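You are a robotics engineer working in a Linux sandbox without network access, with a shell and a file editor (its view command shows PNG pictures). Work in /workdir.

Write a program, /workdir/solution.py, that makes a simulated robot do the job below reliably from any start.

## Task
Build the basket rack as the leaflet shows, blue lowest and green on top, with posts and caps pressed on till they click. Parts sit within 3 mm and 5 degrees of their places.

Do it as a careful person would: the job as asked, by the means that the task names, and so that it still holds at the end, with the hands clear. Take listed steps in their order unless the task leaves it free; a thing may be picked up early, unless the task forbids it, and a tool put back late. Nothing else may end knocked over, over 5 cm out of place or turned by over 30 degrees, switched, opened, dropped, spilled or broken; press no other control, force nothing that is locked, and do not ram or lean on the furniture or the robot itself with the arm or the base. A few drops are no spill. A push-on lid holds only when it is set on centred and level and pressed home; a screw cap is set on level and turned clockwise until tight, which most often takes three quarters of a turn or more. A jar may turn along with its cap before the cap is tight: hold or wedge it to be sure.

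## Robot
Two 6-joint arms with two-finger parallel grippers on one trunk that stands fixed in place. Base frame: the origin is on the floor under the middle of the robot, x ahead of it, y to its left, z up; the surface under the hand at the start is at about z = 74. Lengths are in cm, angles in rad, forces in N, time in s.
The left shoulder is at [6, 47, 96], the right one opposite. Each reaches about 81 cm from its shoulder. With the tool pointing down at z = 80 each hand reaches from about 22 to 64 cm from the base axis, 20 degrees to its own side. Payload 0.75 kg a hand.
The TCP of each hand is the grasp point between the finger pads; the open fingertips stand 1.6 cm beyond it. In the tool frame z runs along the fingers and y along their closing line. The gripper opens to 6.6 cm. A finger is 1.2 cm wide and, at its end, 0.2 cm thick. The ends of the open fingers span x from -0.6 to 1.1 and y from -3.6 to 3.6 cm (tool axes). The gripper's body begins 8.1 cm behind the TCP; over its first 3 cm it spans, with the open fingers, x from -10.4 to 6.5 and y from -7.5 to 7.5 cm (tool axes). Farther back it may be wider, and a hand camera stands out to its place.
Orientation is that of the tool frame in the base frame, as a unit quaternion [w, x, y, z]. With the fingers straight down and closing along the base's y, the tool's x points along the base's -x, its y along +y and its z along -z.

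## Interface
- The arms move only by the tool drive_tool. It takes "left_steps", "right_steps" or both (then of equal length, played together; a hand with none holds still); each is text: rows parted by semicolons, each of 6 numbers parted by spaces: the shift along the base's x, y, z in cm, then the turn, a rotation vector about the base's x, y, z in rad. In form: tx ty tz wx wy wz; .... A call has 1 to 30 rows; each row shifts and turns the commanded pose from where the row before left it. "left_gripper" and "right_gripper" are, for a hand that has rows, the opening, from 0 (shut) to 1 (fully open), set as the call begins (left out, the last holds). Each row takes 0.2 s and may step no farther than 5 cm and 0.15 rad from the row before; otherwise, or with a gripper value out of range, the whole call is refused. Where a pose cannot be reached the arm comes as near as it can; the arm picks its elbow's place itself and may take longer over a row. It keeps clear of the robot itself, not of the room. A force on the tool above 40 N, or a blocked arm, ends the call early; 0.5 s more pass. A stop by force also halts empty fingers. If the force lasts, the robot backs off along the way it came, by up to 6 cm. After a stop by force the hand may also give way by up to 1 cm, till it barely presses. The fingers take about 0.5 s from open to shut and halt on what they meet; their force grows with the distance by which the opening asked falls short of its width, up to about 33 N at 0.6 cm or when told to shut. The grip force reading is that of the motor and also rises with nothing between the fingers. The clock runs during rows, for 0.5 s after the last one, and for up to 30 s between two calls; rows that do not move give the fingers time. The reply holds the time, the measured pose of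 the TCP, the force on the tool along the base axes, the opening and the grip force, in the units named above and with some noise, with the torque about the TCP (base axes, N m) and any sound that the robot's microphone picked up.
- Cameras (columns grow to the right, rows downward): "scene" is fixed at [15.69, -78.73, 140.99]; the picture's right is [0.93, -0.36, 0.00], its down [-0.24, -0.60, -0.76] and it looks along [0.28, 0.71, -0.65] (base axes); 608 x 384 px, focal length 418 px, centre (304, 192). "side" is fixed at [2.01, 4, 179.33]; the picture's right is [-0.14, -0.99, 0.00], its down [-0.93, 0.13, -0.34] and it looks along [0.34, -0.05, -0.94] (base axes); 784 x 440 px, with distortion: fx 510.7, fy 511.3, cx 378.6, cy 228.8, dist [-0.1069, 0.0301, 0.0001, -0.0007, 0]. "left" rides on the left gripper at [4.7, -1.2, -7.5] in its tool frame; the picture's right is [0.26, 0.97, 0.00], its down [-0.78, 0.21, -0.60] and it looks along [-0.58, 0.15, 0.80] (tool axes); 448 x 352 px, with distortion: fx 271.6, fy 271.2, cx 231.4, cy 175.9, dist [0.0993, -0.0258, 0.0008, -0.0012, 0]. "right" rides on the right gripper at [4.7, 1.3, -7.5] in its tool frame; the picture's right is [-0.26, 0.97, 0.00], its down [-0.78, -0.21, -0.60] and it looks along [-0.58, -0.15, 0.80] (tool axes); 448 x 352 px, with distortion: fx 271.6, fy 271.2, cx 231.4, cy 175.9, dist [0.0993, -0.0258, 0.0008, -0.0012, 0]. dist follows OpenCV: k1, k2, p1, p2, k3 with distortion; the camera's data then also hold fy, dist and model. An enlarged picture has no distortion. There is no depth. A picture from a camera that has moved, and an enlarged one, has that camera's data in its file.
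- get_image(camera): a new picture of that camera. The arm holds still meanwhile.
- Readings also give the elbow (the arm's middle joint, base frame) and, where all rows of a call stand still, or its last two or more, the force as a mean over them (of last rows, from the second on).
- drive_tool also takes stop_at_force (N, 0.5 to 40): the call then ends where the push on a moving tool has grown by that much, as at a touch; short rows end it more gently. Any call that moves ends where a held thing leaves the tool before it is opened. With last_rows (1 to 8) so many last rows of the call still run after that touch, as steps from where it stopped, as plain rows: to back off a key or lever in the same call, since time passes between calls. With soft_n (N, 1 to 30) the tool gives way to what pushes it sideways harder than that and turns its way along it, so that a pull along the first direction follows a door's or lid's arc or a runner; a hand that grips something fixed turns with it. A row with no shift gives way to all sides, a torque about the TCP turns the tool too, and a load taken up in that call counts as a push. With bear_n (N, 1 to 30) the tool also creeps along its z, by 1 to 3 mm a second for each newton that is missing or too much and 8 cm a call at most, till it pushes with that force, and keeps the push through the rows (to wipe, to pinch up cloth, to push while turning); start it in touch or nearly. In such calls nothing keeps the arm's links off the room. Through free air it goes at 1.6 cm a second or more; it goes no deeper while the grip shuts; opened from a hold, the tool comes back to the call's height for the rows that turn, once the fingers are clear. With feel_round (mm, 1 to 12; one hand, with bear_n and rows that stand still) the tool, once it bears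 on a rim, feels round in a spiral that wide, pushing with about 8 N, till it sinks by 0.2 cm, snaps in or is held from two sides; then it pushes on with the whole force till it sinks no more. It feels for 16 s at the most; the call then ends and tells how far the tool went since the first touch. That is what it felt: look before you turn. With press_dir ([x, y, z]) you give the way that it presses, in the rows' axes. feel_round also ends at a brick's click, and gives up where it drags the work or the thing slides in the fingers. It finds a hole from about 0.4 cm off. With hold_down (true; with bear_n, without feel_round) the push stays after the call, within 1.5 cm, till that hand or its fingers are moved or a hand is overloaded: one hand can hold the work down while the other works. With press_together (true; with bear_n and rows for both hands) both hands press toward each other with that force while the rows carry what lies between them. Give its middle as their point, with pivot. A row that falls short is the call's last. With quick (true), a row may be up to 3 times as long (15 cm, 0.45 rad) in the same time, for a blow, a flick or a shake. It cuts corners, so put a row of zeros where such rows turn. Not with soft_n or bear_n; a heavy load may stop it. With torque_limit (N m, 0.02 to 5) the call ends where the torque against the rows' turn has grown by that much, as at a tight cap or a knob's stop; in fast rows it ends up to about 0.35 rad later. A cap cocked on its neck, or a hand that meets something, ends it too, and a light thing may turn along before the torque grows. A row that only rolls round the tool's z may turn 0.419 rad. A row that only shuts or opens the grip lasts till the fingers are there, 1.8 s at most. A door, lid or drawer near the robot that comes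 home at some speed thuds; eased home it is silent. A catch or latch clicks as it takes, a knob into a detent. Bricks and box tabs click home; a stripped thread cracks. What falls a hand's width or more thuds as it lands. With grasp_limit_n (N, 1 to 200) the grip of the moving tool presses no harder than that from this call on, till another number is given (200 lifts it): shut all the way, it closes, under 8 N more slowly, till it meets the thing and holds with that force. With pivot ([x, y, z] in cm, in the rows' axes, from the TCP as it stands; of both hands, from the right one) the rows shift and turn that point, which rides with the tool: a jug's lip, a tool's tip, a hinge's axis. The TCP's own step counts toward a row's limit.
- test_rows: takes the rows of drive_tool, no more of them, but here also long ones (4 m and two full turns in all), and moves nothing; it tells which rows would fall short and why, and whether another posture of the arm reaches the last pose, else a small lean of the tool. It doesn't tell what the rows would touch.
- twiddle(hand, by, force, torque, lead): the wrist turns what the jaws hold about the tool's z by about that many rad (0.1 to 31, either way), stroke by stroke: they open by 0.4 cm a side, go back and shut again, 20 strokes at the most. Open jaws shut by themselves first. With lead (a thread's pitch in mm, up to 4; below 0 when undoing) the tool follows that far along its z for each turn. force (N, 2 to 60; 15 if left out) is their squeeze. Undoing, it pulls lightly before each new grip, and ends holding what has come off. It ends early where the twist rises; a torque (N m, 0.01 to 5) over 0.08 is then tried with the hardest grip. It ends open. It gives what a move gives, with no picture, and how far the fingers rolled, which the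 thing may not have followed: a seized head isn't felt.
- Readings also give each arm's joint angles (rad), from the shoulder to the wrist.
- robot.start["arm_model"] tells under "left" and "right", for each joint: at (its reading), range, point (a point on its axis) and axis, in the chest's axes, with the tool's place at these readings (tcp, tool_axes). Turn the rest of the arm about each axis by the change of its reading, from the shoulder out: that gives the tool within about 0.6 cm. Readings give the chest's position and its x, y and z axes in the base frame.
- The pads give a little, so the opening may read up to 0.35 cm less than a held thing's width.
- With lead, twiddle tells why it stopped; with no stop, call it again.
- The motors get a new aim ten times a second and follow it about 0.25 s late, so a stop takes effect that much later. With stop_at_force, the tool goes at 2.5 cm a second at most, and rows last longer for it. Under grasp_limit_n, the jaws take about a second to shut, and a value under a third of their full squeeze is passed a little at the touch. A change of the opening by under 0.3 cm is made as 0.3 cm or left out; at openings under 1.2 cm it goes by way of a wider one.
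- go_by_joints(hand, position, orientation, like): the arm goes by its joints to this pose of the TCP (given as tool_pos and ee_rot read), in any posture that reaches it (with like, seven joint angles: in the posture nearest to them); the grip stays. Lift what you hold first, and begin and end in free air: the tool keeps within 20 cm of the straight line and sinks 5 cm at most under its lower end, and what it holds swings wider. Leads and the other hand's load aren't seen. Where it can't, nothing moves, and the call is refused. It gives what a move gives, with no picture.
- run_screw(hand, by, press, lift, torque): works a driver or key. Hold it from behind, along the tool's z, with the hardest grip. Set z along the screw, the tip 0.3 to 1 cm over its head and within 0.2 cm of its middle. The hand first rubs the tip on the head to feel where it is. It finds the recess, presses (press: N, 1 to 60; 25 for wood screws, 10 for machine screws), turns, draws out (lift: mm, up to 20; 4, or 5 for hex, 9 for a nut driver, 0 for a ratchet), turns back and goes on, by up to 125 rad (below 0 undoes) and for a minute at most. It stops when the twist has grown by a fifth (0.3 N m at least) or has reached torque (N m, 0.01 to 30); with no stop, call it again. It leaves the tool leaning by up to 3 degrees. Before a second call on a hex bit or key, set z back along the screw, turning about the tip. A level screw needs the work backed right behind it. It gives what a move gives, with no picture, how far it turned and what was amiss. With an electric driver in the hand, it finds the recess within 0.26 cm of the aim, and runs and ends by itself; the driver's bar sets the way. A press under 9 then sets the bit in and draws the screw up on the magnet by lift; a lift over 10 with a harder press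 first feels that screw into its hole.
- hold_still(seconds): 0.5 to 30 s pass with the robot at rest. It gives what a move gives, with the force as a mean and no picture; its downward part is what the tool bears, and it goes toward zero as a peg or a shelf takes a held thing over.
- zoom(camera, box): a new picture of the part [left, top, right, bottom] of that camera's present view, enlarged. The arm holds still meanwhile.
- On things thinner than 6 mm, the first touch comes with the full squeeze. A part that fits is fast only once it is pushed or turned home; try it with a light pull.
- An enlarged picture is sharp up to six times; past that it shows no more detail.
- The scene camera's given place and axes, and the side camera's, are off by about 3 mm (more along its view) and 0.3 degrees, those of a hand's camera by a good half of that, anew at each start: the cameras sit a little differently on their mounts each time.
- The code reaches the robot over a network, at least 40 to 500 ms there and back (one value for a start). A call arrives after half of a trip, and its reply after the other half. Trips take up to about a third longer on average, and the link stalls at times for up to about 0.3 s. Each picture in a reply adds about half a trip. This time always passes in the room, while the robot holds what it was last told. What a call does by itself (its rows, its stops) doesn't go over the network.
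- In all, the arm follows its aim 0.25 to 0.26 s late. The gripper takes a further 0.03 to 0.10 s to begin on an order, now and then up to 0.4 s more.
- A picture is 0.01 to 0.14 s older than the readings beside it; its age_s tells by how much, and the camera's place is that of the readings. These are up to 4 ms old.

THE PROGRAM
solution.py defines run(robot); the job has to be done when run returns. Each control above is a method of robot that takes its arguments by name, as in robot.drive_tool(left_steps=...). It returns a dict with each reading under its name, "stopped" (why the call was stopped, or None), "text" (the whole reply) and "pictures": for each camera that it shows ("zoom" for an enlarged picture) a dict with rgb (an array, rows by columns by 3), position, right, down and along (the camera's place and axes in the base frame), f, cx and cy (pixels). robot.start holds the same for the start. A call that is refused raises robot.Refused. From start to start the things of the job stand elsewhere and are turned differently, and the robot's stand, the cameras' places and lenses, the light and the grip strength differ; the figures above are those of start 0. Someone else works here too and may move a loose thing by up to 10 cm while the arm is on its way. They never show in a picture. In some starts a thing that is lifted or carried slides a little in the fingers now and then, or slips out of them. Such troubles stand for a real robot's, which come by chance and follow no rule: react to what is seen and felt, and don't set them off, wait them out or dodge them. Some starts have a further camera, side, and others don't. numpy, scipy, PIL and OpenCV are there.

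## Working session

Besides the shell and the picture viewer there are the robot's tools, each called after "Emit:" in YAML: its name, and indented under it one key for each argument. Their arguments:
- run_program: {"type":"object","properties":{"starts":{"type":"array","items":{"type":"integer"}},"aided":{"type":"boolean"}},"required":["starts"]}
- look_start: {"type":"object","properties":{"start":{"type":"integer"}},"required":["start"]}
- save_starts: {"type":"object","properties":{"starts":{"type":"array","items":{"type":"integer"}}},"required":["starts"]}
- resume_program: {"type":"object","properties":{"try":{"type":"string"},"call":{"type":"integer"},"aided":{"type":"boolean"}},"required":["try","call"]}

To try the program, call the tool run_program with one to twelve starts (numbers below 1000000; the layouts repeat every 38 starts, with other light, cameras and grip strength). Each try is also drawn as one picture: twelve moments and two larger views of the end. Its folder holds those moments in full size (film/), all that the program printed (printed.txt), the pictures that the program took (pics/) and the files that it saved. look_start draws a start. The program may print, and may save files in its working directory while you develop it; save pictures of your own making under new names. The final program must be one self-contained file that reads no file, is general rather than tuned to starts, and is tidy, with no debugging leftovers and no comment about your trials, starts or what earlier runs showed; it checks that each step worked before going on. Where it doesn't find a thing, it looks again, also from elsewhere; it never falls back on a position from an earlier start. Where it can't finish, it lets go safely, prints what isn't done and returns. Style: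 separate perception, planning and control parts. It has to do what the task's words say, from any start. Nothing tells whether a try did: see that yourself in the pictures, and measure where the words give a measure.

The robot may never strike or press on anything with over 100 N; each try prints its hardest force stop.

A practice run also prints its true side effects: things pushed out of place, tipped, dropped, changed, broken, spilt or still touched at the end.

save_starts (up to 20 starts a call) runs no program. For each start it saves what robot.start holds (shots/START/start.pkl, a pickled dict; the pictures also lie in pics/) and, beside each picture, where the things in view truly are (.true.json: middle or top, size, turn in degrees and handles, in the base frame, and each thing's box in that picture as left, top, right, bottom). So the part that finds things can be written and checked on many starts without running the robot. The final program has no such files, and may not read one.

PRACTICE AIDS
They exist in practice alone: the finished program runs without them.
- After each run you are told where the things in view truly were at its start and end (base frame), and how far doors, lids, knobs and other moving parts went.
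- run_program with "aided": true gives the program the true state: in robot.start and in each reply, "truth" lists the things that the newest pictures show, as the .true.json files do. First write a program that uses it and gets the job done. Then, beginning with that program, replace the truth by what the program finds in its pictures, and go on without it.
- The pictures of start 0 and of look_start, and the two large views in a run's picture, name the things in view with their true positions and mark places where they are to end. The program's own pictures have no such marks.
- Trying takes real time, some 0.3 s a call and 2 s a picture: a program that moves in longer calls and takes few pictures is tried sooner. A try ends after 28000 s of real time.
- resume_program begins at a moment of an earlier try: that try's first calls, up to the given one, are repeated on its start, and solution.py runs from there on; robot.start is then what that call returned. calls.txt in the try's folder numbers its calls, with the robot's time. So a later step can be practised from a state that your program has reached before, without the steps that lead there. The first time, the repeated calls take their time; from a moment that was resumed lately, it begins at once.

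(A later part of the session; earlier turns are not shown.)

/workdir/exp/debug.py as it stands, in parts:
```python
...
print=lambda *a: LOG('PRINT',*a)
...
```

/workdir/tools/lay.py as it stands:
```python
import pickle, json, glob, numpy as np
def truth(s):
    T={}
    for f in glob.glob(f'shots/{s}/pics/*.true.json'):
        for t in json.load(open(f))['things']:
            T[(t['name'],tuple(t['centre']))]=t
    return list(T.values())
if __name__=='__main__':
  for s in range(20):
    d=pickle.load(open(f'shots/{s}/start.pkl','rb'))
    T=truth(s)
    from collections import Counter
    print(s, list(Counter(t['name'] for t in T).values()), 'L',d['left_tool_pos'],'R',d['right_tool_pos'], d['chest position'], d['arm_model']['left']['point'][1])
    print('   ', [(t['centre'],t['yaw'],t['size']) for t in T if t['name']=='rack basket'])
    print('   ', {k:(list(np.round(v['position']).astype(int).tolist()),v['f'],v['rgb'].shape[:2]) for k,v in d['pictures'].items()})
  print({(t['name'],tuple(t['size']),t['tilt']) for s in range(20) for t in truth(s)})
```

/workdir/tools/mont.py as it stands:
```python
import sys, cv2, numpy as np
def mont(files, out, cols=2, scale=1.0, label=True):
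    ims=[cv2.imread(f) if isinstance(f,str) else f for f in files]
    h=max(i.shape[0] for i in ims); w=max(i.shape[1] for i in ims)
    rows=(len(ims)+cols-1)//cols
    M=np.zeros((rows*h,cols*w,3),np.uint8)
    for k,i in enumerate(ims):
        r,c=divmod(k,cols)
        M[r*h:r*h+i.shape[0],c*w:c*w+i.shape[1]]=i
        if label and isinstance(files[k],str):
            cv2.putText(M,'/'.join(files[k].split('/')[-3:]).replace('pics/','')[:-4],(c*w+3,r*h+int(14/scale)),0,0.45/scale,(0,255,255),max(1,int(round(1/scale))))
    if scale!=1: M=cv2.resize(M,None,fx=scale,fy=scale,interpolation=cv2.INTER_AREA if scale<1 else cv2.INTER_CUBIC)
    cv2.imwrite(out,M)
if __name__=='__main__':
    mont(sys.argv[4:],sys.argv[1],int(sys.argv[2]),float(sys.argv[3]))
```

```bash
cd /workdir && cat exp/debug.py && cat tools/dry.py && cat tools/presses.py && cat tools/tr.sh
```

```text
# ---- development instrumentation
import pickle, time, traceback, builtins
np.set_printoptions(precision=2, suppress=True, linewidth=200)
_D=dict(n=0,t=0,f=open('trace.txt','w'),b=None,k=0,truth=None)
def LOG(*a): builtins.print('[%d %.0fs c%.0f]'%(_D['n'],_D['t'],time.process_time()),*a,file=_D['f'],flush=True)
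class _Robot:
    def __init__(s,r): s.r=r; s.start=r.start; s.Refused=r.Refused
    def __getattr__(s,name):
        def call(**kw):
            _D['n']+=1; r=getattr(s.r,name)(**kw); _D['t']=r.get('time',_D['t'])
            if r.get('truth'): _D['truth']=r['truth']
            if name!='zoom':
                ex=[l for l in r['text'].split('\n') if not l.startswith(('left_','right_','left joints','right joints','time','chest','head'))]
                if ex or r['stopped']: LOG('  REPLY',r['stopped'],ex)
            return r
        return call
def _f(x):
    if isinstance(x,Body): return '%s(%.1f,%.1f,%.1f)'%(x.kind if x.kind!='basket' else x.colour,*x.middle)
    if isinstance(x,Arm): return x.side
    if isinstance(x,Transfer): return 'T[%.1f %s w%.1f sk%.1f %s -> %s]'%(x.cost,x.side,x.grasp.width,x.grasp.skew,_f(x.pick),_f(x.place))
    if isinstance(x,Stance): return '<%s %.1f p%s z%s q%s o%s>'%(_f(x.subject),x.cost,x.tool[:3,3].round(),x.tool[:3,2].round(1),x.q.round(1),x.opening)
    if isinstance(x,np.ndarray): return str(x[:3,3].round(1)) if x.shape==(4,4) else str(x)
    if isinstance(x,(list,tuple)): return '['+' '.join(_f(v) for v in x[:4])+']'
    if isinstance(x,float): return '%.2f'%x
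    return 'fn' if callable(x) else str(x)
def _wrap(cls,name,before=True,after=None):
    f=getattr(cls,name,None)
    if f is None: return
    def g(s,*a,**k):
        if before: LOG(name,*map(_f,a))
        try: r=f(s,*a,**k)
        except Setback as e:
            if not hasattr(e,'seen'): e.seen=1; LOG('SETBACK in',name,e)
            raise
        if after: LOG('  ',name,after(s,r,*a))
        return r
    setattr(cls,name,g)
for _n in ('pick','set_down','seat_held','set_aside','make_room','mount','free_hands','views_of','take_stock','inspect'): _wrap(Builder,_n)
_wrap(Builder,'survey',False,lambda s,r:'%d %s site %s %.2f'%(len(s.loose),' '.join(map(_f,s.loose)),s.rack.pose[:2,3],heading(s.rack.pose[:3,0])))
_wrap(Builder,'watch',False,lambda s,r,a,*_:'%s %s %s'%(r,a.side,a.tool[:3,3]))
_wrap(Builder,'check_on',False,lambda s,r,a,b:_f(b))
_wrap(Builder,'seated_tool',False,lambda s,r,*_:'err mm/mrad %s'%(difference(s.holder.tool,r)*[10,10,10,1e3,1e3,1e3]).round(1))
_wrap(Arm,'nudge',False,lambda s,r,p,F=0:'%s F%d %s'%((difference(s.tool,p)*[10,10,10,1e3,1e3,1e3]).round(1),F,s.force.round()))
_wrap(Arm,'lower',False,lambda s,r,*_:_f(r)); _wrap(Arm,'press',False,lambda s,r,*_:_f(r)); _wrap(Arm,'grip',False,lambda s,r,*_:_f(s.opening))
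def _draw(S,tag):
    ims=[]
    for v in dict.fromkeys(g.view for g in S):
        im=v.rgb[...,::-1].copy()
        for g in S:
            if g.view is v:
                px,_=v.project(apply(g.body.pose,g.points)); ok=g.found&(np.abs(g.errors())<1.5)
                for p,o,l in zip(px,ok,g.outline): cv2.circle(im,tuple(int(v) for v in np.clip(p*16,-1e6,1e6)),12,((0,255,0) if l else (255,0,0)) if o else ((0,0,255) if l else (255,0,255)),-1,cv2.LINE_AA,4)
        ims.append(cv2.resize(im,(im.shape[1]*300//im.shape[0],300),interpolation=cv2.INTER_AREA))
    if ims: cv2.imwrite('fit%04d.jpg'%_D['n'],np.hstack(ims))
_adjust=adjust
def adjust(*a,**k):
    _D['S']=_adjust(*a,**k); return _D['S']
_fwr=fit_with_rack
def _dumpview(v): return dict({k:x for k,x in v.__dict__.items() if k not in('placement','screens','rgb')},png=cv2.imencode('.png',v.rgb)[1],screens=[((s.blocks,s.cones,s.domes),p) for s,p in v.screens])
def fit_with_rack(views,body,placements,rack,scene,firm=None):
    p,rp=body.pose,rack.pose; b=_D['b']; K=[10,10,10,1e3,1e3,1e3]; tool=b.arms[firm].tool if firm else None
    dump=dict(views=[_dumpview(v) for v in views],scene=[(x.kind,x.colour,x.pose) for x in scene],body=scene.index(body),rack=rp,seats=[(scene.index(x),s) for x,s in rack.seats.items()],firm=firm,tool=tool,truth=_D['truth'])
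    r=_fwr(views,body,placements,rack,scene,firm); P=tool@frame(FINGER_END-.8*UP) if firm else frame(body.middle)
    if min(r)<0.8 or not firm or _D['n']%3==0: pickle.dump(dump,open('fit%04d.pkl'%_D['n'],'wb'))
    if not firm: p=rack.pose@inverse(rp)@p
    LOG('   fit_held' if firm else '   fit_seated',_f(r),' '.join('%s:%.2f/%d'%(s.view.name,*support([s],body)) for s in _D['S'] if s.body is body),'slid',(difference(inverse(P)@body.pose@inverse(p)@P,np.eye(4))*K).round(1),'rack',(difference(rack.pose,rp)*K).round(1)[[0,1,2,5]]); _draw(_D['S'],'held'); return r
_refit=refit_resting
def refit_resting(views,body,*a):
    r=_refit(views,body,*a)
    if r[0]<0.7: LOG('   refit',_f(body),_f(r)); _draw(_D['S'],'')
    return r
_strays=find_strays
def find_strays(*a):
    r=_strays(*a); LOG('   strays',_f(r)); return r
def _save(b,seats):
    st=dict(loose=[(x.kind,x.colour,x.pose) for x in b.loose],rack=b.rack.pose,prepared=b.prepared,seats=[(x.kind,x.colour,s) for x,s in b.rack.seats.items()],region=b.region.__dict__,
        arms={h:dict(e=a.model.errors.value,mount=a.model.mount,aim=a.aim,lead=a.lead,bias=a.bias,q=a.read_q,o=a.opening) for h,a in b.arms.items()},
        fixed={k:p.unknowns[0].value for k,p in b.eyes.fixed.items()},casts=b.eyes.casts)
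    _D.setdefault('states',{})[_D['n']]=st; pickle.dump(dict(start=_D['start'],states=_D['states']),open('state.pkl','wb'))
def _load(b,st):
    b.loose=[Body(*x) for x in st['loose']]; b.rack=Rack(st['rack']); b.region=Region(b.loose or [Body('basket','blue',st['rack'])]); b.region.__dict__=st['region']
    for k,c,s in st['seats']: b.rack.add(Body(k,c,s),s)
    for h,a in b.arms.items(): d=st['arms'][h]; a.bias=d.get('bias',a.bias*0); a.model.errors.value,a.model.mount,a.aim,a.lead,a.read_q,a.opening=d['e'],d['mount'],d['aim'],d['lead'],d['q'],d['o']
    for k,p in b.eyes.fixed.items(): p.unknowns[0].value=st['fixed'][k]
    b.prepared=st.get('prepared',0); b.eyes.casts=st['casts']; b.focus=b.rack.pose[:3,3]
_mount=Builder.mount
def _m(s,*a): _save(s,a); return _mount(s,*a)
Builder.mount=_m
_base=Builder.set_base
def _b(s): _save(s,()); LOG('set_base'); return _base(s)
Builder.set_base=_b
def run(robot):
    r=_Robot(robot); R=globals().get('RESUME')
    if R: d=pickle.load(open('/workdir/runs/%s/state.pkl'%R[0],'rb')); r.start=d['start']; _D['n']=R[1]
    _D['start']={k:v for k,v in dict(r.start).items()}
    b=_D['b']=Builder(r)
    if R: _load(b,d['states'][R[1]]); b.survey=lambda:None
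    if b.rack.seats: b.set_base=lambda:None
    try:
        b.build()
        LOG('DONE')
    except BaseException as e: isinstance(e,Setback) or LOG(traceback.format_exc()); LOG('FAILED',repr(e))
    try: b.stand_clear()
    except Exception: LOG(traceback.format_exc())
    try: _D['truth'] and _judge(robot)
    except Exception: LOG(traceback.format_exc())
print=lambda *a: LOG('PRINT',*a)
def _judge(robot):
    T={}
    for c in robot.start['pictures'] if not globals().get('RESUME') else _D['start']['pictures']:
        for t in robot.get_image(camera=c).get('truth') or []: T[t['name'],tuple(t['centre'])]=t
    T=list(T.values()); B=sorted((t for t in T if 'rack basket' in t['name']),key=lambda t:t['centre'][2]); top=B[-1]
    P=frame(top['centre'])@turn_z(np.radians(top['yaw']))@frame((0,0,-25.85)); out=[]
    for t in T:
        k=t['name'].split()[-1]; S=[P@s for kk,_,ss in STEPS+[('basket',0,[np.eye(4)])] if kk==k for s in ss]
        e,s=min(((norm(apply(s,SHAPES[k].middle)-t['centre']),s) for s in S),key=lambda x:x[0])
        a=0 if k in('post','cap') else abs(np.degrees(wrap(heading(s[:3,0])-np.radians(t['yaw']),np.pi*(2 if k=='cup' else 1))))
        out.append((max(e/.3,a/5),'%s %.1fmm %.0fdeg tilt%s'%(k,e*10,a,t.get('tilt'))))
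    LOG('JUDGE',len(T),'PASS' if max(out)[0]<1 else 'FAIL',[o[1] for o in sorted(out)[::-1][:3]])
# dry run of the planning: no physics, no vision.  usage: dry.py [-v] layouts...
exec(open('/workdir/tools/lib.py').read())
from lay import truth
import traceback
V='-v' in sys.argv
class FakeArm(Arm):
    def __init__(s,st,side):
        s.side=side; s.model=ArmModel(side,st); s.read_q=PARKED.copy(); s.opening=6.6; s.clicks=0; s.push=0; s.rows=0; s.width=0
    def reset_aim(s): pass
    def follow(s,path,pace=1.0,rest=0,opening=None,**k):
        for q in path: s.rows+=len(s.rows_between(s.read_q,q,pace)); s.read_q=q
        if opening is not None: s.opening=opening
    def settle(s,pose,*a): s.nudge(pose)
    def nudge(s,pose,push=0,**k): s.read_q=s.model.true_joints(pose,s.read_q); assert s.read_q is not None
    def press(s,forces,*a,**k): s.clicks+=1; return True
    def grip(s,o,*a,**k): s.opening=o or s.width
def f(x): return '%s(%.0f,%.0f)'%(x.kind if x.kind!='basket' else x.colour,*x.middle[:2])
class Dry(Builder):
    def __init__(s,st,B):
        s.arms={h:FakeArm(st,h) for h in SIDES}; s.B=B; s.log=[]
        s.holder=s.held=s.hold=None; s.prepared=0; s.fumbled=[]; s.parking={h:parking_posture(a.model,[np.array(p['position']) for c,p in st['pictures'].items() if c not in SIDES]) for h,a in s.arms.items()}
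    def setup(s): pass
    def survey(s):
        s.loose=list(s.B); s.region=Region(s.loose)
        s.rack=Rack(choose_site(s.region,[b for b in s.loose if b.colour!='blue'])); s.log.append('site(%.0f,%.0f)'%tuple(s.rack.pose[:2,3]))
    def insist(s,step,*a): return step(*a)
    def check_around(s): pass
    def check_on(s,*a,**k): pass
    def inspect(s,*a,**k): pass
    def measure_held(s,*a,**k): s.held.set_pose(s.holder.tool@s.hold)
    def pick(s,t):
        s.arms[t.side].width=t.grasp.width
        if V or t.cost>3.6: s.log.append('%s %s %.1f(%.1f+%.1f)'%(f(t.pick.subject),t.side[0],t.cost,t.pick.cost,t.place.cost))
        super().pick(t)
    def set_aside(s,b,*g,**k):
        n=f(b); r=super().set_aside(b,*g,**k); s.log.append('%d%s %s>%s'%(s.rack.stage(),'G' if 'anywhere' in k else 'L' if k else 'A',n,f(b).split('(')[1][:-1] if r else 'NO')); return r
    def watch(s,*a,**k):
        r=super().watch(*a,**k)
        if not r: s.log.append('NOWATCH')
        return r
def layout(n):
    B=true_bodies(truth(n%100)); rng=np.random.default_rng(n); reg=Region(B)
    for k in range(10000):
        if sum(b.kind=='cap' for b in B)>=4: break
        p=np.array([rng.uniform(21,45),rng.uniform(-45,40),74])
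        if reg.depth(p)>1 and min(b.shape.distance(apply(inverse(b.pose),[p+UP*.2])).min() for b in B)>3.2: B.append(Body('cap','white',frame(p)))
    for b in B: b.set_pose(shifted(b.pose,np.array([.4,0,0]) if n<100 else np.r_[rng.normal(size=2)*.3,0]))
    return B
def from_run(name,k=-1):
    d=pickle.load(open(f'/workdir/runs/{name}/state.pkl','rb')); st=list(d['states'].values())[k]; b=Dry(d['start'],[])
    b.loose=[Body(*x) for x in st['loose']]; b.rack=Rack(st['rack']); b.region=Region(b.loose); b.region.__dict__=st['region']
    for k,c,s in st['seats']: b.rack.add(Body(k,c,s),s)
    for h,a in b.arms.items(): a.model.errors.value[12:]=st['arms'][h]['e'][12:]
    b.survey=lambda:None; b.prepared=st.get('prepared',0)
    if b.rack.seats: b.set_base=lambda:None
    return b
if __name__=='__main__':
  st=pickle.load(open('/workdir/shots/0/start.pkl','rb'))
  for n in [int(a) for a in sys.argv[1:] if a!='-v']:
    d=Dry(pickle.load(open(f'/workdir/shots/{n%100}/start.pkl','rb')),layout(n)); t0=time.time()
    try: d.build(); r='ok'
    except Exception as e: r='FAIL %r'%e+(traceback.format_exc() if V or not isinstance(e,Setback) else ' in '+'/'.join(x.name for x in traceback.extract_tb(e.__traceback__)[2:]))
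    print(n,r,'%.0fs cpu, %.0fs travel'%(time.time()-t0,sum(a.rows for a in d.arms.values())*.2),'; '.join(d.log),flush=True)
import re,glob,sys,numpy as np
R=[]
for d in sorted(sum((glob.glob('/workdir/runs/%s_*'%a) for a in sys.argv[1:]),[])):
    cur=[]
    for l in open(d+'/trace.txt'):
        m=re.search(r'pick T.*?<(\w+)',l)
        if m: kind=m[1]
        m=re.search(r'seat_held.*z\[(.*?)\]',l)
        if m: slant=np.degrees(np.arctan2(np.hypot(*np.array(m[1].split(),float)[:2]),-float(m[1].split()[2])))
        m=re.search(r'lower (\S+)',l)
        if m: low=float(m[1])*10
        m=re.search(r'nudge \[(.*?)\] F(\d+) \[(.*?)\]',l)
        if m and int(m[2])>6 and kind in('post','cap'): cur.append((1-float(m[1].split()[2]),int(m[2]),float(m[3].split()[2])))
        if ' press ' in l and cur: R.append((d[14:],kind,'True' in l,slant,low,cur)); cur=[]
for k in ('post','cap'):
    for lo,hi in ((0,10),(10,20),(20,35),(35,55),(55,100)):
        X=[r for r in R if r[1]==k and lo<=r[3]<hi]
        if X: print(k,(lo,hi),len(X),'fails',sum(not r[2] for r in X),'depth beyond seat mm',np.percentile([sum(c[0] for c in r[5])-r[4] for r in X],[10,50,90,100]).round(1),'max reading',np.percentile([max(c[2] for c in r[5]) for r in X],[10,50,90,100]).round())
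for r in R:
    if not r[2] or sum(c[0] for c in r[5])-r[4]>2.8 or max(c[2] for c in r[5])>33: print(r[0],r[1],r[2],round(r[3]),r[4],[(round(c[0],1),c[1],int(c[2])) for c in r[5]])
#!/bin/bash
# tr.sh RUN from to [grep -v pattern]
awk -F'[][ ]' -v a=$2 -v b=$3 '$2>=a && $2<=b' /workdir/runs/$1/trace.txt | grep -v "${4:-XXXX}" | sed -E 's/ [0-9]+s c[0-9]+\]/]/; s/ +/ /g; s/00000+[0-9]//g' | cut -c1-${W:-210}
```

```bash
cd /workdir && ls runs | tail -14 && python tools/presses.py 017 && grep -n "pop" runs/017_*17*/trace.txt | head
```

```text
016_start4
016_start5
017_start12
017_start13
017_start14
017_start15
017_start16
017_start17
017_start18
017_start19
017_start3
017_start38
017_start40
017_start43
post (35, 55) 20 fails 0 depth beyond seat mm [-0.2  0.3  0.7  1.3] max reading [13. 19. 24. 28.]
post (55, 100) 77 fails 1 depth beyond seat mm [-0.4  0.4  0.9  1.8] max reading [16. 20. 24. 26.]
cap (0, 10) 8 fails 1 depth beyond seat mm [0.2 0.6 2.7 3.4] max reading [15. 21. 27. 38.]
cap (10, 20) 2 fails 0 depth beyond seat mm [0.3 1.3 2.3 2.6] max reading [21. 26. 32. 33.]
cap (20, 35) 15 fails 0 depth beyond seat mm [-0.7  0.   0.8  1.3] max reading [18. 22. 28. 31.]
cap (35, 55) 22 fails 0 depth beyond seat mm [-0.4  0.2  0.7  3. ] max reading [15. 19. 23. 29.]
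017_start16 cap True 39 1.3 [(0.3, 10, 10), (0.0, 16, 12), (0.1, 22, 16), (3.9, 25, 29)]
017_start17 cap True 38 1.5 [(0.3, 10, 13), (0.3, 16, 18), (3.7, 22, 23)]
017_start40 post False 78 1.7000000000000002 [(0.3, 10, 11), (0.0, 16, 16), (0.1, 22, 18), (0.1, 25, 19), (0.0, 28, 19), (0.0, 31, 20), (0.0, 34, 20)]
017_start40 cap False 0 0.6 [(0.3, 10, 12), (0.3, 16, 12), (1.6, 22, 20), (0.9, 25, 35), (0.0, 24, 38), (-0.1, 21, 36), (0.0, 20, 37)]
017_start40 cap True 0 0.7000000000000001 [(0.1, 10, 22), (-0.1, 16, 14), (4.1, 22, 16)]
432:[677 753s c33]   REPLY None ['heard: pop']
```

```bash
cd /workdir && cat src/a0_head.py src/b0_kin.py src/b1_model.py src/d2_survey.py src/d3_eyes.py
```

```text
"""Builds the three-tier basket rack of the leaflet with two soft arms.

Perception fits shape models of the parts to picture edges, planning searches
grasps and paths with a model of the arms, and control steers a held part on to
its seat by what the hand's camera sees. Lengths are in cm, angles in rad.
"""
import collections
import copy
import functools
import heapq
import itertools
import math
import os

os.environ.setdefault("OPENBLAS_NUM_THREADS", "1")

import cv2
import numpy as np

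cv2.setNumThreads(1)


# =============================================================================
# Geometry
# =============================================================================

X_AXIS, Y_AXIS, UP = np.eye(3)
norm = np.linalg.norm


def unit(v):
    return v / (norm(v, axis=-1, keepdims=True) + 1e-12)


def wrap(angle, period=2 * math.pi):
    return (angle + period / 2) % period - period / 2


def rotation(vector):
    """Rotation matrix of a rotation vector."""
    return cv2.Rodrigues(np.asarray(vector, float))[0]


def rotation_vector(matrix):
    half = 0.5 * np.array([matrix[2, 1] - matrix[1, 2], matrix[0, 2] - matrix[2, 0],
                           matrix[1, 0] - matrix[0, 1]])
    if half @ half < 1e-7 and np.trace(matrix) > 0:
        return half
    return cv2.Rodrigues(np.ascontiguousarray(matrix))[0].ravel()


def frame(position=(0, 0, 0), axes=None):
    """Homogeneous 4 x 4 pose."""
    pose = np.eye(4)
    pose[:3, 3] = position
    if axes is not None:
        pose[:3, :3] = axes
    return pose


def turn_y(angle):
    c, s = math.cos(angle), math.sin(angle)
    return np.array([[c, 0, s, 0], [0, 1, 0, 0], [-s, 0, c, 0], [0, 0, 0, 1.0]])


def turn_z(angle):
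    c, s = math.cos(angle), math.sin(angle)
    return np.array([[c, -s, 0, 0], [s, c, 0, 0], [0, 0, 1, 0], [0, 0, 0, 1.0]])


def inverse(pose):
    return frame(-pose[:3, :3].T @ pose[:3, 3], pose[:3, :3].T)


def apply(pose, points):
    return np.asarray(points, float) @ pose[:3, :3].T + pose[:3, 3]


def shifted(pose, offset):
    return frame(pose[:3, 3] + offset, pose[:3, :3])


def nudged(pose, step):
    """The pose shifted by step[:3] and turned about its own origin by step[3:]."""
    return frame(pose[:3, 3] + step[:3], rotation(step[3:]) @ pose[:3, :3])


def difference(pose, origin):
    """The step with which nudged() takes origin to pose."""
    return np.concatenate([pose[:3, 3] - origin[:3, 3],
                           rotation_vector(pose[:3, :3] @ origin[:3, :3].T)])


def orthonormal(matrix):
    u, _, vt = np.linalg.svd(matrix)
    return u @ vt


def heading(vector):
    return math.atan2(vector[1], vector[0])


def swing(source, target):
    """The smallest rotation that takes one unit vector to another."""
    axis = np.cross(source, target)
    return rotation(unit(axis) * math.atan2(norm(axis), source @ target))


# =============================================================================
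# Model of the arms
# =============================================================================

SIDES = ("left", "right")
UPPER_ARM = (5.955, 0.0, 30.0)
FOREARM = 30.0
HAND_LENGTH = 19.97
FULL_OPENING = 6.6
JOINT_LOW = np.array([-3.05, -1.81, 0.04, -3.05, -1.83, -3.05])
JOINT_HIGH = np.array([3.05, 1.22, 3.10, 3.05, 2.19, 3.05])
POINTING_DOWN = turn_y(math.pi)


class Chain:
    """Kinematics of an arm: waist, shoulder, elbow, forearm roll, wrist bend, wrist roll."""

    def __init__(self, shoulder):
        self.shoulder = np.asarray(shoulder, float)

    def links(self, q):
        """Frames after each of the six joints, then the tool's."""
        waist = frame(self.shoulder) @ turn_z(q[0])
        upper = waist @ turn_y(q[1])
        fore = upper @ frame(UPPER_ARM) @ turn_y(q[2])
        rolled = fore @ frame((0, 0, FOREARM)) @ turn_z(q[3])
        wrist = rolled @ turn_y(q[4])
        hand = wrist @ turn_z(q[5])
        return waist, upper, fore, rolled, wrist, hand, hand @ frame((0, 0, HAND_LENGTH))

    def tool(self, q):
        return self.links(q)[-1]

    def axes(self, q):
        """A point on each joint's axis, the axes' directions, and the tool's pose."""
        links = self.links(q)
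        points = np.array([link[:3, 3] for link in links[:6]])
        directions = np.array([link[:3, k] for link, k in zip(links, (2, 1, 1, 2, 1, 2))])
        return points, directions, links[-1]

    def jacobian(self, q):
        points, directions, tool = self.axes(q)
        return np.vstack([np.cross(directions, tool[:3, 3] - points).T, directions.T])

    def joints(self, pose, near=None):
        """Elbow-up joint angles for a tool pose, or None where it is out of reach."""
        wrist = pose[:3, 3] - HAND_LENGTH * pose[:3, 2] - self.shoulder
        upper, kink = math.hypot(*UPPER_ARM), math.atan2(UPPER_ARM[0], UPPER_ARM[2])
        cosine = (wrist @ wrist - upper ** 2 - FOREARM ** 2) / (2 * upper * FOREARM)
        if abs(cosine) > 1:
            return None
        bend = math.acos(cosine)
        lean = (math.atan2(math.hypot(*wrist[:2]), wrist[2])
                - math.atan2(FOREARM * math.sin(bend), upper + FOREARM * cosine))
        m = (turn_z(heading(wrist)) @ turn_y(lean + bend)).T @ pose
        q = np.array([heading(wrist), lean - kink, bend + kink, math.atan2(m[1, 2], m[0, 2]),
                      math.atan2(math.hypot(m[0, 2], m[1, 2]), m[2, 2]),
                      math.atan2(m[2, 1], -m[2, 0])])
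        if near is None:
            return q
        options = (near + wrap(q - near), near + wrap(flipped_wrist(q) - near))
        return min(options, key=lambda option: np.abs(option - near).sum())


def flipped_wrist(q):
    """The other set of wrist angles that gives the same tool pose."""
    return np.array([q[0], q[1], q[2], wrap(q[3] + math.pi), -q[4], wrap(q[5] + math.pi)])


# Link number, mass in kg and centre of mass in the link's frame.
LINK_MASSES = ((1, 0.8, (2, 0, 22)), (2, 0.32, (0, 0, 10)), (3, 0.41, (0, 0, -5)),
               (4, 0.12, (0, 0, 4.5)), (5, 0.6, (-1.5, 0, 10)))


class ArmModel(Chain):
    """An arm's nominal chain, with a fitted account of how the real arm differs from it.

    Joint angles are "read" as the motors tell them or "true" as the links stand.
    """

    def __init__(self, side, start):
        given = start["arm_model"][side]
        super().__init__(np.round(np.add(start["chest position"], given["point"][1]), 1))
        self.side = side
        self.signs = np.array([-1, 1, 1, -1, 1, -1] if side == "left" else [1] * 6)
        tool = self.tool(self.from_readings(given["at"]))
        self.mount = inverse(tool) @ camera_pose(start["pictures"][side])
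        # Joint offsets, their give under torque, the base's shift and tilt, the camera's seat.
        self.errors = Unknown([0.02] * 3 + [0.05] * 3 + [1e-5, 4e-4, 1e-3, 4e-3, 3e-3, 8e-3]
                              + [0.6, 0.25, 0.12, 0.004, 0.008, 1e-5] + [0.14] * 3 + [0.003] * 3)

    def from_readings(self, angles):
        return np.asarray(angles, float)[[0, 1, 3, 4, 5, 6]] * self.signs

    def gravity(self, q):
        """Torque of the arm's weight about each joint, in N m."""
        links = self.links(q)
        points, directions, _ = self.axes(q)
        torque = np.zeros(6)
        for k, mass, centre in LINK_MASSES:
            lever = apply(links[k], centre) - points[:k + 1]
            torque[:k + 1] += 0.0981 * mass * (directions[:k + 1, 1] * lever[:, 0]
                                               - directions[:k + 1, 0] * lever[:, 1])
        return torque

    def base(self, errors=None):
        """The motion that takes the nominal chain to where the real one stands."""
        errors = self.errors.value if errors is None else errors
        return nudged(frame(self.shoulder), errors[12:18]) @ frame(-self.shoulder)

    def offsets(self, q):
        """True less read joint angles."""
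        return self.errors.value[:6] + self.errors.value[6:12] * self.gravity(q)

    def true_tool(self, true_q):
        return self.base() @ self.tool(true_q)

    def true_joints(self, pose, near=None):
        return self.joints(inverse(self.base()) @ pose, near)

    def true_mount(self, errors=None):
        errors = self.errors.value if errors is None else errors
        return nudged(self.mount, errors[18:])

    def camera_placement(self, read_q):
        torque = self.gravity(read_q)
        return Placement(lambda e: self.base(e) @ self.tool(read_q + e[:6] + e[6:12] * torque)
                         @ self.true_mount(e), self.errors)


class Survey:
    """Fits the parts on the table and the errors of arms and cameras to a growing set of views."""

    def __init__(self):
        self.views, self.postponed, self.sightings = [], [], []
        self.placements = {}

    @property
    def bodies(self):
        return list(self.placements)

    def register(self, view):
        """The edges of the known bodies in a view whose pose is still rough, or None."""
        placement, pose = view.placement, view.placement.pose()
        shift, turn = placement.uncertainty()
        view.pose = pose
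        if turn > 0.012:
            pose = nudged(pose, np.r_[0, 0, 0, best_aim(view, self.bodies, min(0.15, 3 * turn))])
        view.placement = Placement.near(pose, [shift + 0.1] * 3 + [turn + 0.003] * 3)
        for body in self.bodies:
            body.set_pose(body.pose)
        if turn > 0.004:
            adjust([view], self.bodies, reaches=(16, 9))
        for body in self.bodies:
            body.placement = lying_freely(body, 0.3)
        sightings = adjust([view], self.bodies, reaches=(7, 3))
        view.placement = placement
        good = [s for s in sightings if support([s], s.body)[0] > 0.5]
        return good if sum(s.outline.sum() for s in good) > 80 and len(good) > 1 or turn < 0.004 else None

    def add(self, view, trusted=False):
        sightings = self.register(view) if self.bodies else None
        if sightings is None and not trusted:
            self.postponed.append(view)
            self.fit((2,))
            return
        self.views.append(view)
        self.sightings += sightings or []
        self.fit((100, 10, 2))
        self.search(view, KIT)

    def search(self, view, wanted):
        """Takes in the wanted parts that a view shows; what seemed a cap may be the end of a post."""
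        doubt_caps = ("post", "white") in wanted
        known = [body for body in self.bodies if not (doubt_caps and body.kind == "cap")]
        found = [body for body in Finder(view, known).find(KIT if doubt_caps else wanted)
                 if body.kind != "cap" or not any(overlap(body, other) for other in self.bodies)]
        self.placements.update({body: lying_freely(body) for body in found})
        self.sightings += observe([view], found, known, 2)

    def fit(self, tolerances):
        for body, placement in self.placements.items():
            body.placement, body.pose = placement, placement.pose()
        solve(self.sightings, tolerances)
        for view in self.views:
            view.pose = view.placement.pose()

    def review(self):
        """Goes over all views again, now that their places are known."""
        postponed, self.postponed = self.postponed, []
        for view in postponed:
            self.add(view)
        self.weed()
        for view in self.views[::-1]:
            count = len(self.bodies)
            self.search(view, missing_from(self.bodies))
            if len(self.bodies) > count:
                self.weed(self.bodies[count:])

    def weed(self, doubtful=None):
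        """Settles which way round the doubtful parts lie, and drops what the views don't agree on."""
        views, ranking = [view.frozen() for view in self.views], {}
        for body in self.bodies:
            scene = [other for other in self.bodies if other is not body and not overlap(body, other)]
            if doubtful is None or body in doubtful:
                seen = sorted(observe(views, [body], scene, 6), key=lambda s: -s.found[s.outline].sum())
                body, _ = best_fitting(look_alikes(body), [s.view for s in seen[:4]], scene)
            share = consensus(views, body, scene)
            if share > 0.5:
                ranking[body] = share - 0.2 * (body.kind == "cap")
        self.placements = {}
        for body in sorted(ranking, key=ranking.get, reverse=True):
            if ((body.kind, body.colour) in missing_from(self.bodies)
                    and not any(overlap(body, other) for other in self.bodies)):
                self.placements[body] = lying_freely(body)
        for reach in (4, 2):
            self.sightings = observe(self.views, self.bodies, (), reach)
            self.fit((reach, 0.5 * reach))


def missing_from(bodies):
    """The kinds and colours of which the kit has more than are among the bodies."""
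    return [key for key, count in KIT.items()
            if sum((body.kind, body.colour) == key for body in bodies) < count]


class Eyes:
    """Takes views with the robot's cameras."""

    def __init__(self, robot, arms):
        self.robot, self.arms = robot, arms
        self.lenses = {name: dict(picture, rgb=np.zeros_like(picture["rgb"]))
                       for name, picture in robot.start["pictures"].items()}
        self.fixed = {name: Placement.near(camera_pose(lens), (0.3, 0.3, 1.2, 0.005, 0.005, 0.005),
                                           camera_pose(lens))
                      for name, lens in self.lenses.items() if name not in arms}
        self.casts = {name: [] for name in self.lenses}

    def blank(self, name):
        """What a camera's view would be like now, without a picture."""
        arm = self.arms.get(name)
        pose = arm.tool @ arm.model.true_mount() if arm else self.fixed[name].pose()
        view = View(self.lenses[name], Placement.fixed(pose), (0, 0))
        view.screens = self.screens(name, pose)
        return view

    def screens(self, name, camera):
        solids = []
        for side, arm in self.arms.items():
            solids.append((finger_shape(arm.opening, 0.12), arm.tool))
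            if side != name:
                solids += arm_solids(arm.model, arm.q)
        return [(shape, inverse(camera) @ pose) for shape, pose in solids]

    def look(self, name, points=None):
        """A new view, enlarged about the points if any are given."""
        blank = self.blank(name)
        low, high = np.zeros(2), blank.size
        if points is not None:
            pixels = np.clip(blank.project(points)[0], 0, blank.size)
            half = blank.size / 2 * np.clip(((np.ptp(pixels, axis=0) + 16) / blank.size).max(), 1 / 5, 1)
            middle = np.clip((pixels.min(0) + pixels.max(0)) / 2, half, blank.size - half)
            low, high = middle - half, middle + half
        picture = self.robot.zoom(camera=name, box=[round(v) for v in (*low, *high)])["pictures"]["zoom"]
        arm, placement = self.arms.get(name), self.fixed.get(name)
        if arm:
            arm.read_q = arm.model.joints(camera_pose(picture) @ inverse(arm.model.mount), arm.read_q)
            placement = arm.model.camera_placement(arm.read_q).then(
                Placement.near(np.eye(4), [0.04] * 3 + [0.0013] * 3))
        view = View(picture, placement)
        view.name = name
        if points is None and len(self.casts[name]) < 7:
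            self.casts[name].append(view.cast)
        view.cast = np.median(self.casts[name] or [view.cast], axis=0)
        view.screens = self.screens(name, self.blank(name).pose)
        return view

    def look_at(self, bodies, scene, names, focus=None):
        """Views of the bodies by those of the named cameras that can see them."""
        views = []
        for name in names:
            points = [apply(s.body.pose, s.points[s.outline])
                      for s in expected_edges(self.blank(name), bodies, scene)]
            points = np.vstack([np.zeros((0, 3)), *points])
            if focus is not None:
                points = points[norm(points - focus, axis=1) < 15]
            if len(points) >= 5:
                views.append(self.look(name, np.vstack([points + step for step in (1.5, -1.5)])).frozen())
        return views
```

```bash
cd /workdir && tools/tr.sh 017_start17 660 684; echo; grep -n "out of reach" runs/017_start40/trace.txt | cut -c1-400 | head -3; grep -n "press False" runs/017_start40/trace.txt
```

```text
[663] fit_held [0.86 0.97] scene:1.00/18 right:0.82/83 left:0.90/21 slid [-0.7 -1. -0.6 -1. 0.1 -0.3] rack [-0.4 -0.7 -0.4 3.4]
[663] seated_tool err mm/mrad [-0.1 0.4 27.6 6.1 -1. 3.7]
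[668] fit_held [0.93 0.99] scene:1.00/19 right:0.91/70 left:0.90/20 slid [-0.1 -0.1 0.1 1.3 2.4 0.3] rack [-0.3 -0.3 0.1 0.6]
[668] seated_tool err mm/mrad [ 0.6 -0.2 16.4 3.8 -0.7 5.4]
[669] nudge [-0.2 0.1 -1.2 0.2 0.5 2.3] F0 [7. 8. 2.]
[670] nudge [-0.3 0.1 0.1 1.4 1.4 1.5] F0 [8. 9. 4.]
[670] lower 0.01
[671] nudge [-0.4 -0.3 1.3 2.5 -6. -6.7] F0 [8. 9. 5.]
[672] nudge [-1. -0.1 1.2 3. -0.1 3.4] F0 [-4. -4. -2.]
[673] nudge [-0.7 -0.1 1.2 3.6 -0.9 4.8] F0 [-6. -6. -2.]
[673] lower 0.12
[674] nudge [0.4 0.4 0.3 5.1 0.2 0.8] F10 [ 2. 2. 20.]
[675] nudge [ 0.3 0.5 -1.4 4.6 0.7 -0.6] F16 [ 5. 4. 24.]
[676] REPLY None ['heard: snap']
[676] nudge [-0.3 0.2 0.3 2. 1. -3.5] F22 [ 8. 7. 33.]
[677] REPLY None ['heard: pop']
[677] nudge [ 0.1 0.1 0.9 0.8 -2.7 -4.3] F0 [-4. -4. 1.]
[677] press True
[678] grip 3.89
[679] mount
[679] make_room
[679] set_aside divider(27.0,9.3,76.0)
[679] pick T[1.6 left w0.3 sk0.0 <divider(27.0,9.3,76.0) 1.6 p[27. 9. 77.] z[ 0. 0. -1.] q[-1.1 0.6 1.8 -0. 0.8 2.8] o2.1> -> <5 0.0 p[42. 24. 77.] z[ 0. 0. -1.] q[-0.6 0.6 1.8 -0. 0.8 -0. ] o2.1>]
[684] check_on divider(26.9,9.3,76.0)

279:[459 596s c22]   REPLY None ["right hand out of reach, approached as far as the arm can: row 1 (row 1: the arm would meet the robot's body; short by 1.1 cm and 0.017 rad)"]
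281:[460 597s c23]   REPLY None ["right hand out of reach, approached as far as the arm can: row 1 (row 1: the arm would meet the robot's body; short by 0.5 cm and 0.017 rad)"]
283:[461 598s c23]   REPLY None ["right hand out of reach, approached as far as the arm can: row 1 (row 1: the arm would meet the robot's body; short by 0.6 cm and 0.017 rad)"]
159:[284 373s c16]    press False
288:[463 602s c23]    press False
355:[559 728s c26]    press False
446:[683 888s c31]    press False
549:[826 1072s c37]    press False
```

```bash
cd /workdir && cat > tools/presses2.py <<'E'
import sys
src=open('/workdir/tools/presses.py').read().split("for k in ('post','cap'):")[0]
exec(src)
import collections
D=collections.defaultdict(list)
for r in R: D[r[0]].append('%s%d/%d'%('' if r[1]=='post' else 'c',r[5][-1][1],r[5][-1][2]))
for k,v in D.items(): print(k,' '.join(v))
E
python tools/presses2.py 015 017
```

```text
015_start1 23/23 28/30 23/21 17/18 23/21 10/15 17/18 17/19 c23/17 c17/20 c10/18 c23/13
015_start10 17/19 23/20 23/22 28/28 28/22 23/20 17/17 17/16 c17/22 c17/18 c10/16 c17/23
015_start11 10/12 17/18 23/23 23/23 10/12 17/18 17/19 23/20 c17/23 c23/15 c23/17 c28/22
015_start18 17/18 23/23 17/22 17/18 17/17 17/20
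015_start2 23/23 17/18 17/20 23/24 23/24 23/20 17/17 17/17 c10/21 c28/19 c23/16 c23/14
015_start3 23/23
015_start4 23/21 17/17 23/25 23/25 17/19 23/20 10/16 23/23 c10/16 c17/14 c17/22 c10/20
015_start5 23/24 23/20 17/21 23/23 23/24 17/19 28/20 23/24 c10/15 c17/23 c17/12 c10/16
015_start6 17/20 17/20 17/21 17/16 23/19 28/26 23/24 23/20 c17/20 c17/14 c17/15 c17/14
015_start7 17/16 23/23 17/19 17/19 23/21 17/19 10/12 28/28 c17/22 c23/17 c28/22 c17/18
015_start8 23/21 23/23 23/23 17/19 28/23 17/16 17/19 17/19 c17/23 c28/23 c17/23 c33/19 c17/25
015_start9 17/17 17/17 17/16 28/23 17/17 17/17 17/18 28/26 c33/23 c17/21 c17/17 c17/20 c10/18
017_start12 22/23 16/19 16/18 16/18 25/24 16/17 22/22 22/22 c10/20 c16/23
017_start13 22/24 16/16 10/16 22/21 22/22 22/21 22/23 16/19 c25/31 c10/19 c10/20 c22/15
017_start14 22/22 25/22 16/18 22/24 25/25 16/17 22/23 22/22 c10/18 c10/22 c22/16 c16/27
017_start15 10/13 16/19 16/17 16/15 16/18 16/18 22/22 16/16 c16/17 c16/23 c16/23 c10/21
017_start16 10/12 25/23 16/17 10/13 25/24 22/22 16/20 16/20 c16/23 c25/26 c22/21 c25/29
017_start17 16/18 16/19 22/23 22/22 10/17 10/13 22/21 22/23 c22/23 c10/16 c16/21 c22/33
017_start18 10/12 22/21 22/23 25/26 16/19 16/15 22/26 16/19 c10/16 c16/22 c10/18 c22/18
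017_start19 16/19 22/20 22/24 25/28 16/19 16/17 10/16 16/18 c10/17 c10/19 c16/21 c16/21
017_start3 22/21 16/20 25/26 10/13 16/18 22/22 22/20 16/18 c10/16 c25/29 c16/12 c10/15
017_start38 16/16 16/16 22/20 22/24 22/20 16/15 22/22 16/16 c10/19 c16/22 c22/15 c22/17
017_start40 22/19 16/18 22/21 16/18 22/22 22/21 16/18 34/20 22/20 c10/15 c16/13 c20/37 c16/22 c22/16
017_start43 22/19 22/23 16/19 16/17 22/23 16/20 10/13 22/24 c10/19 c10/20 c10/15 c10/21
```

```bash
cd /workdir && cat tools/ed.py && grep -l "out of reach" runs/*/trace.txt; cat tools/smoke.py; cat tools/lib.py | head -30
```

```text
def sub(p,*pairs):
    """pairs: (old,new) or ((from,upto),new)"""
    s=open(p).read()
    for a,b in pairs:
        if isinstance(a,tuple): i=s.index(a[0]); j=s.index(a[1],i) if a[1] else len(s); s=s[:i]+b+s[j:]
        else: assert a in s,(p,a); s=s.replace(a,b)
    open(p,'w').write(s)
runs/017_start40/trace.txt
# runs the built solution.py against a stub robot (kinematics only, rendered nothing): catches name/type errors early
import runpy,pickle,os,sys,subprocess
os.makedirs('/workdir/tmp/smoke',exist_ok=True); os.chdir('/workdir/tmp/smoke')
g=runpy.run_path('/workdir/solution.py')
class R:
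    start=pickle.load(open('/workdir/shots/0/start.pkl','rb'))
    class Refused(Exception): pass
    def __getattr__(s,n):
        def f(**k): raise s.Refused('stub')
        return f
g['run'](R())
if os.path.exists('trace.txt'): print(open('trace.txt').read().strip().split('\n')[-1][:200])
import ast,builtins
tree=ast.parse(open('/workdir/solution.py').read())
names={n.id for n in ast.walk(tree) if isinstance(n,ast.Name) and not isinstance(n.ctx,ast.Load)}|{a.arg for a in ast.walk(tree) if isinstance(a,ast.arg)}|{n.name for n in ast.walk(tree) if isinstance(n,(ast.FunctionDef,ast.ClassDef,ast.ExceptHandler))}|set(g)|set(dir(builtins))
print('undefined:',{n.id for n in ast.walk(tree) if isinstance(n,ast.Name)}-names)
for c in [n for n in tree.body if isinstance(n,ast.ClassDef)]:
    have=set(dir(g[c.name]))|{n.attr for n in ast.walk(tree) if isinstance(n,ast.Attribute) and isinstance(n.ctx,ast.Store)}
    bad={n.attr for n in ast.walk(c) if isinstance(n,ast.Attribute) and isinstance(n.value,ast.Name) and n.value.id=='self'}-have
    if bad: print('missing attrs',c.name,bad)
import sys, glob, pickle, time
sys.path[:0]=['/workdir/tools']
for _f in sorted(glob.glob('/workdir/src/*.py')): exec(compile(open(_f).read(),_f,'exec'))
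from mont import mont
np.set_printoptions(precision=3, suppress=True, linewidth=170)
def true_bodies(T):
    B=[]; cols=['blue','pink','green']
    for t in T:
        kind=t['name'].split()[-1]
        col=cols.pop(0) if kind=='basket' else 'white' if kind in('post','cap') else 'yellow'
        P=turn_z(np.radians(t['yaw']))
        c=np.array(t['centre'],float)
        if kind=='post': c[2]=75.05; P=frame(c)@P@turn_y(np.pi/2)@frame((0,0,-4.1))
        else: c[2]=74; P=frame(c)@P
        B.append(Body(kind,col,P))
    return B
def draw(view,sightings,scale=2):
    im=cv2.resize(view.rgb[...,::-1],None,fx=scale,fy=scale,interpolation=cv2.INTER_CUBIC)
    for s in sightings:
        if s.view is not view: continue
        px,_=view.project(apply(s.body.pose,s.points)); ok=s.found&(np.abs(s.errors())<1.5)
        for p,o,l in zip((px+0.5)*scale-0.5,ok,s.outline):
            cv2.circle(im,tuple(int(v) for v in np.clip(p*16,-1e6,1e6)),14,((0,255,0) if l else (255,0,0)) if o else ((0,0,255) if l else (255,0,255)),-1,cv2.LINE_AA,4)
    return im
def undist(p):
    p=dict(p)
    if 'dist' in p:
        K=np.array([[p['f'],0,p['cx']-.5],[0,p['fy'],p['cy']-.5],[0,0,1]]); K2=K.copy(); K2[1,1]=K[0,0]
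        p['rgb']=cv2.undistort(p['rgb'],K,np.array(p['dist'],float),None,K2)
    return p
```

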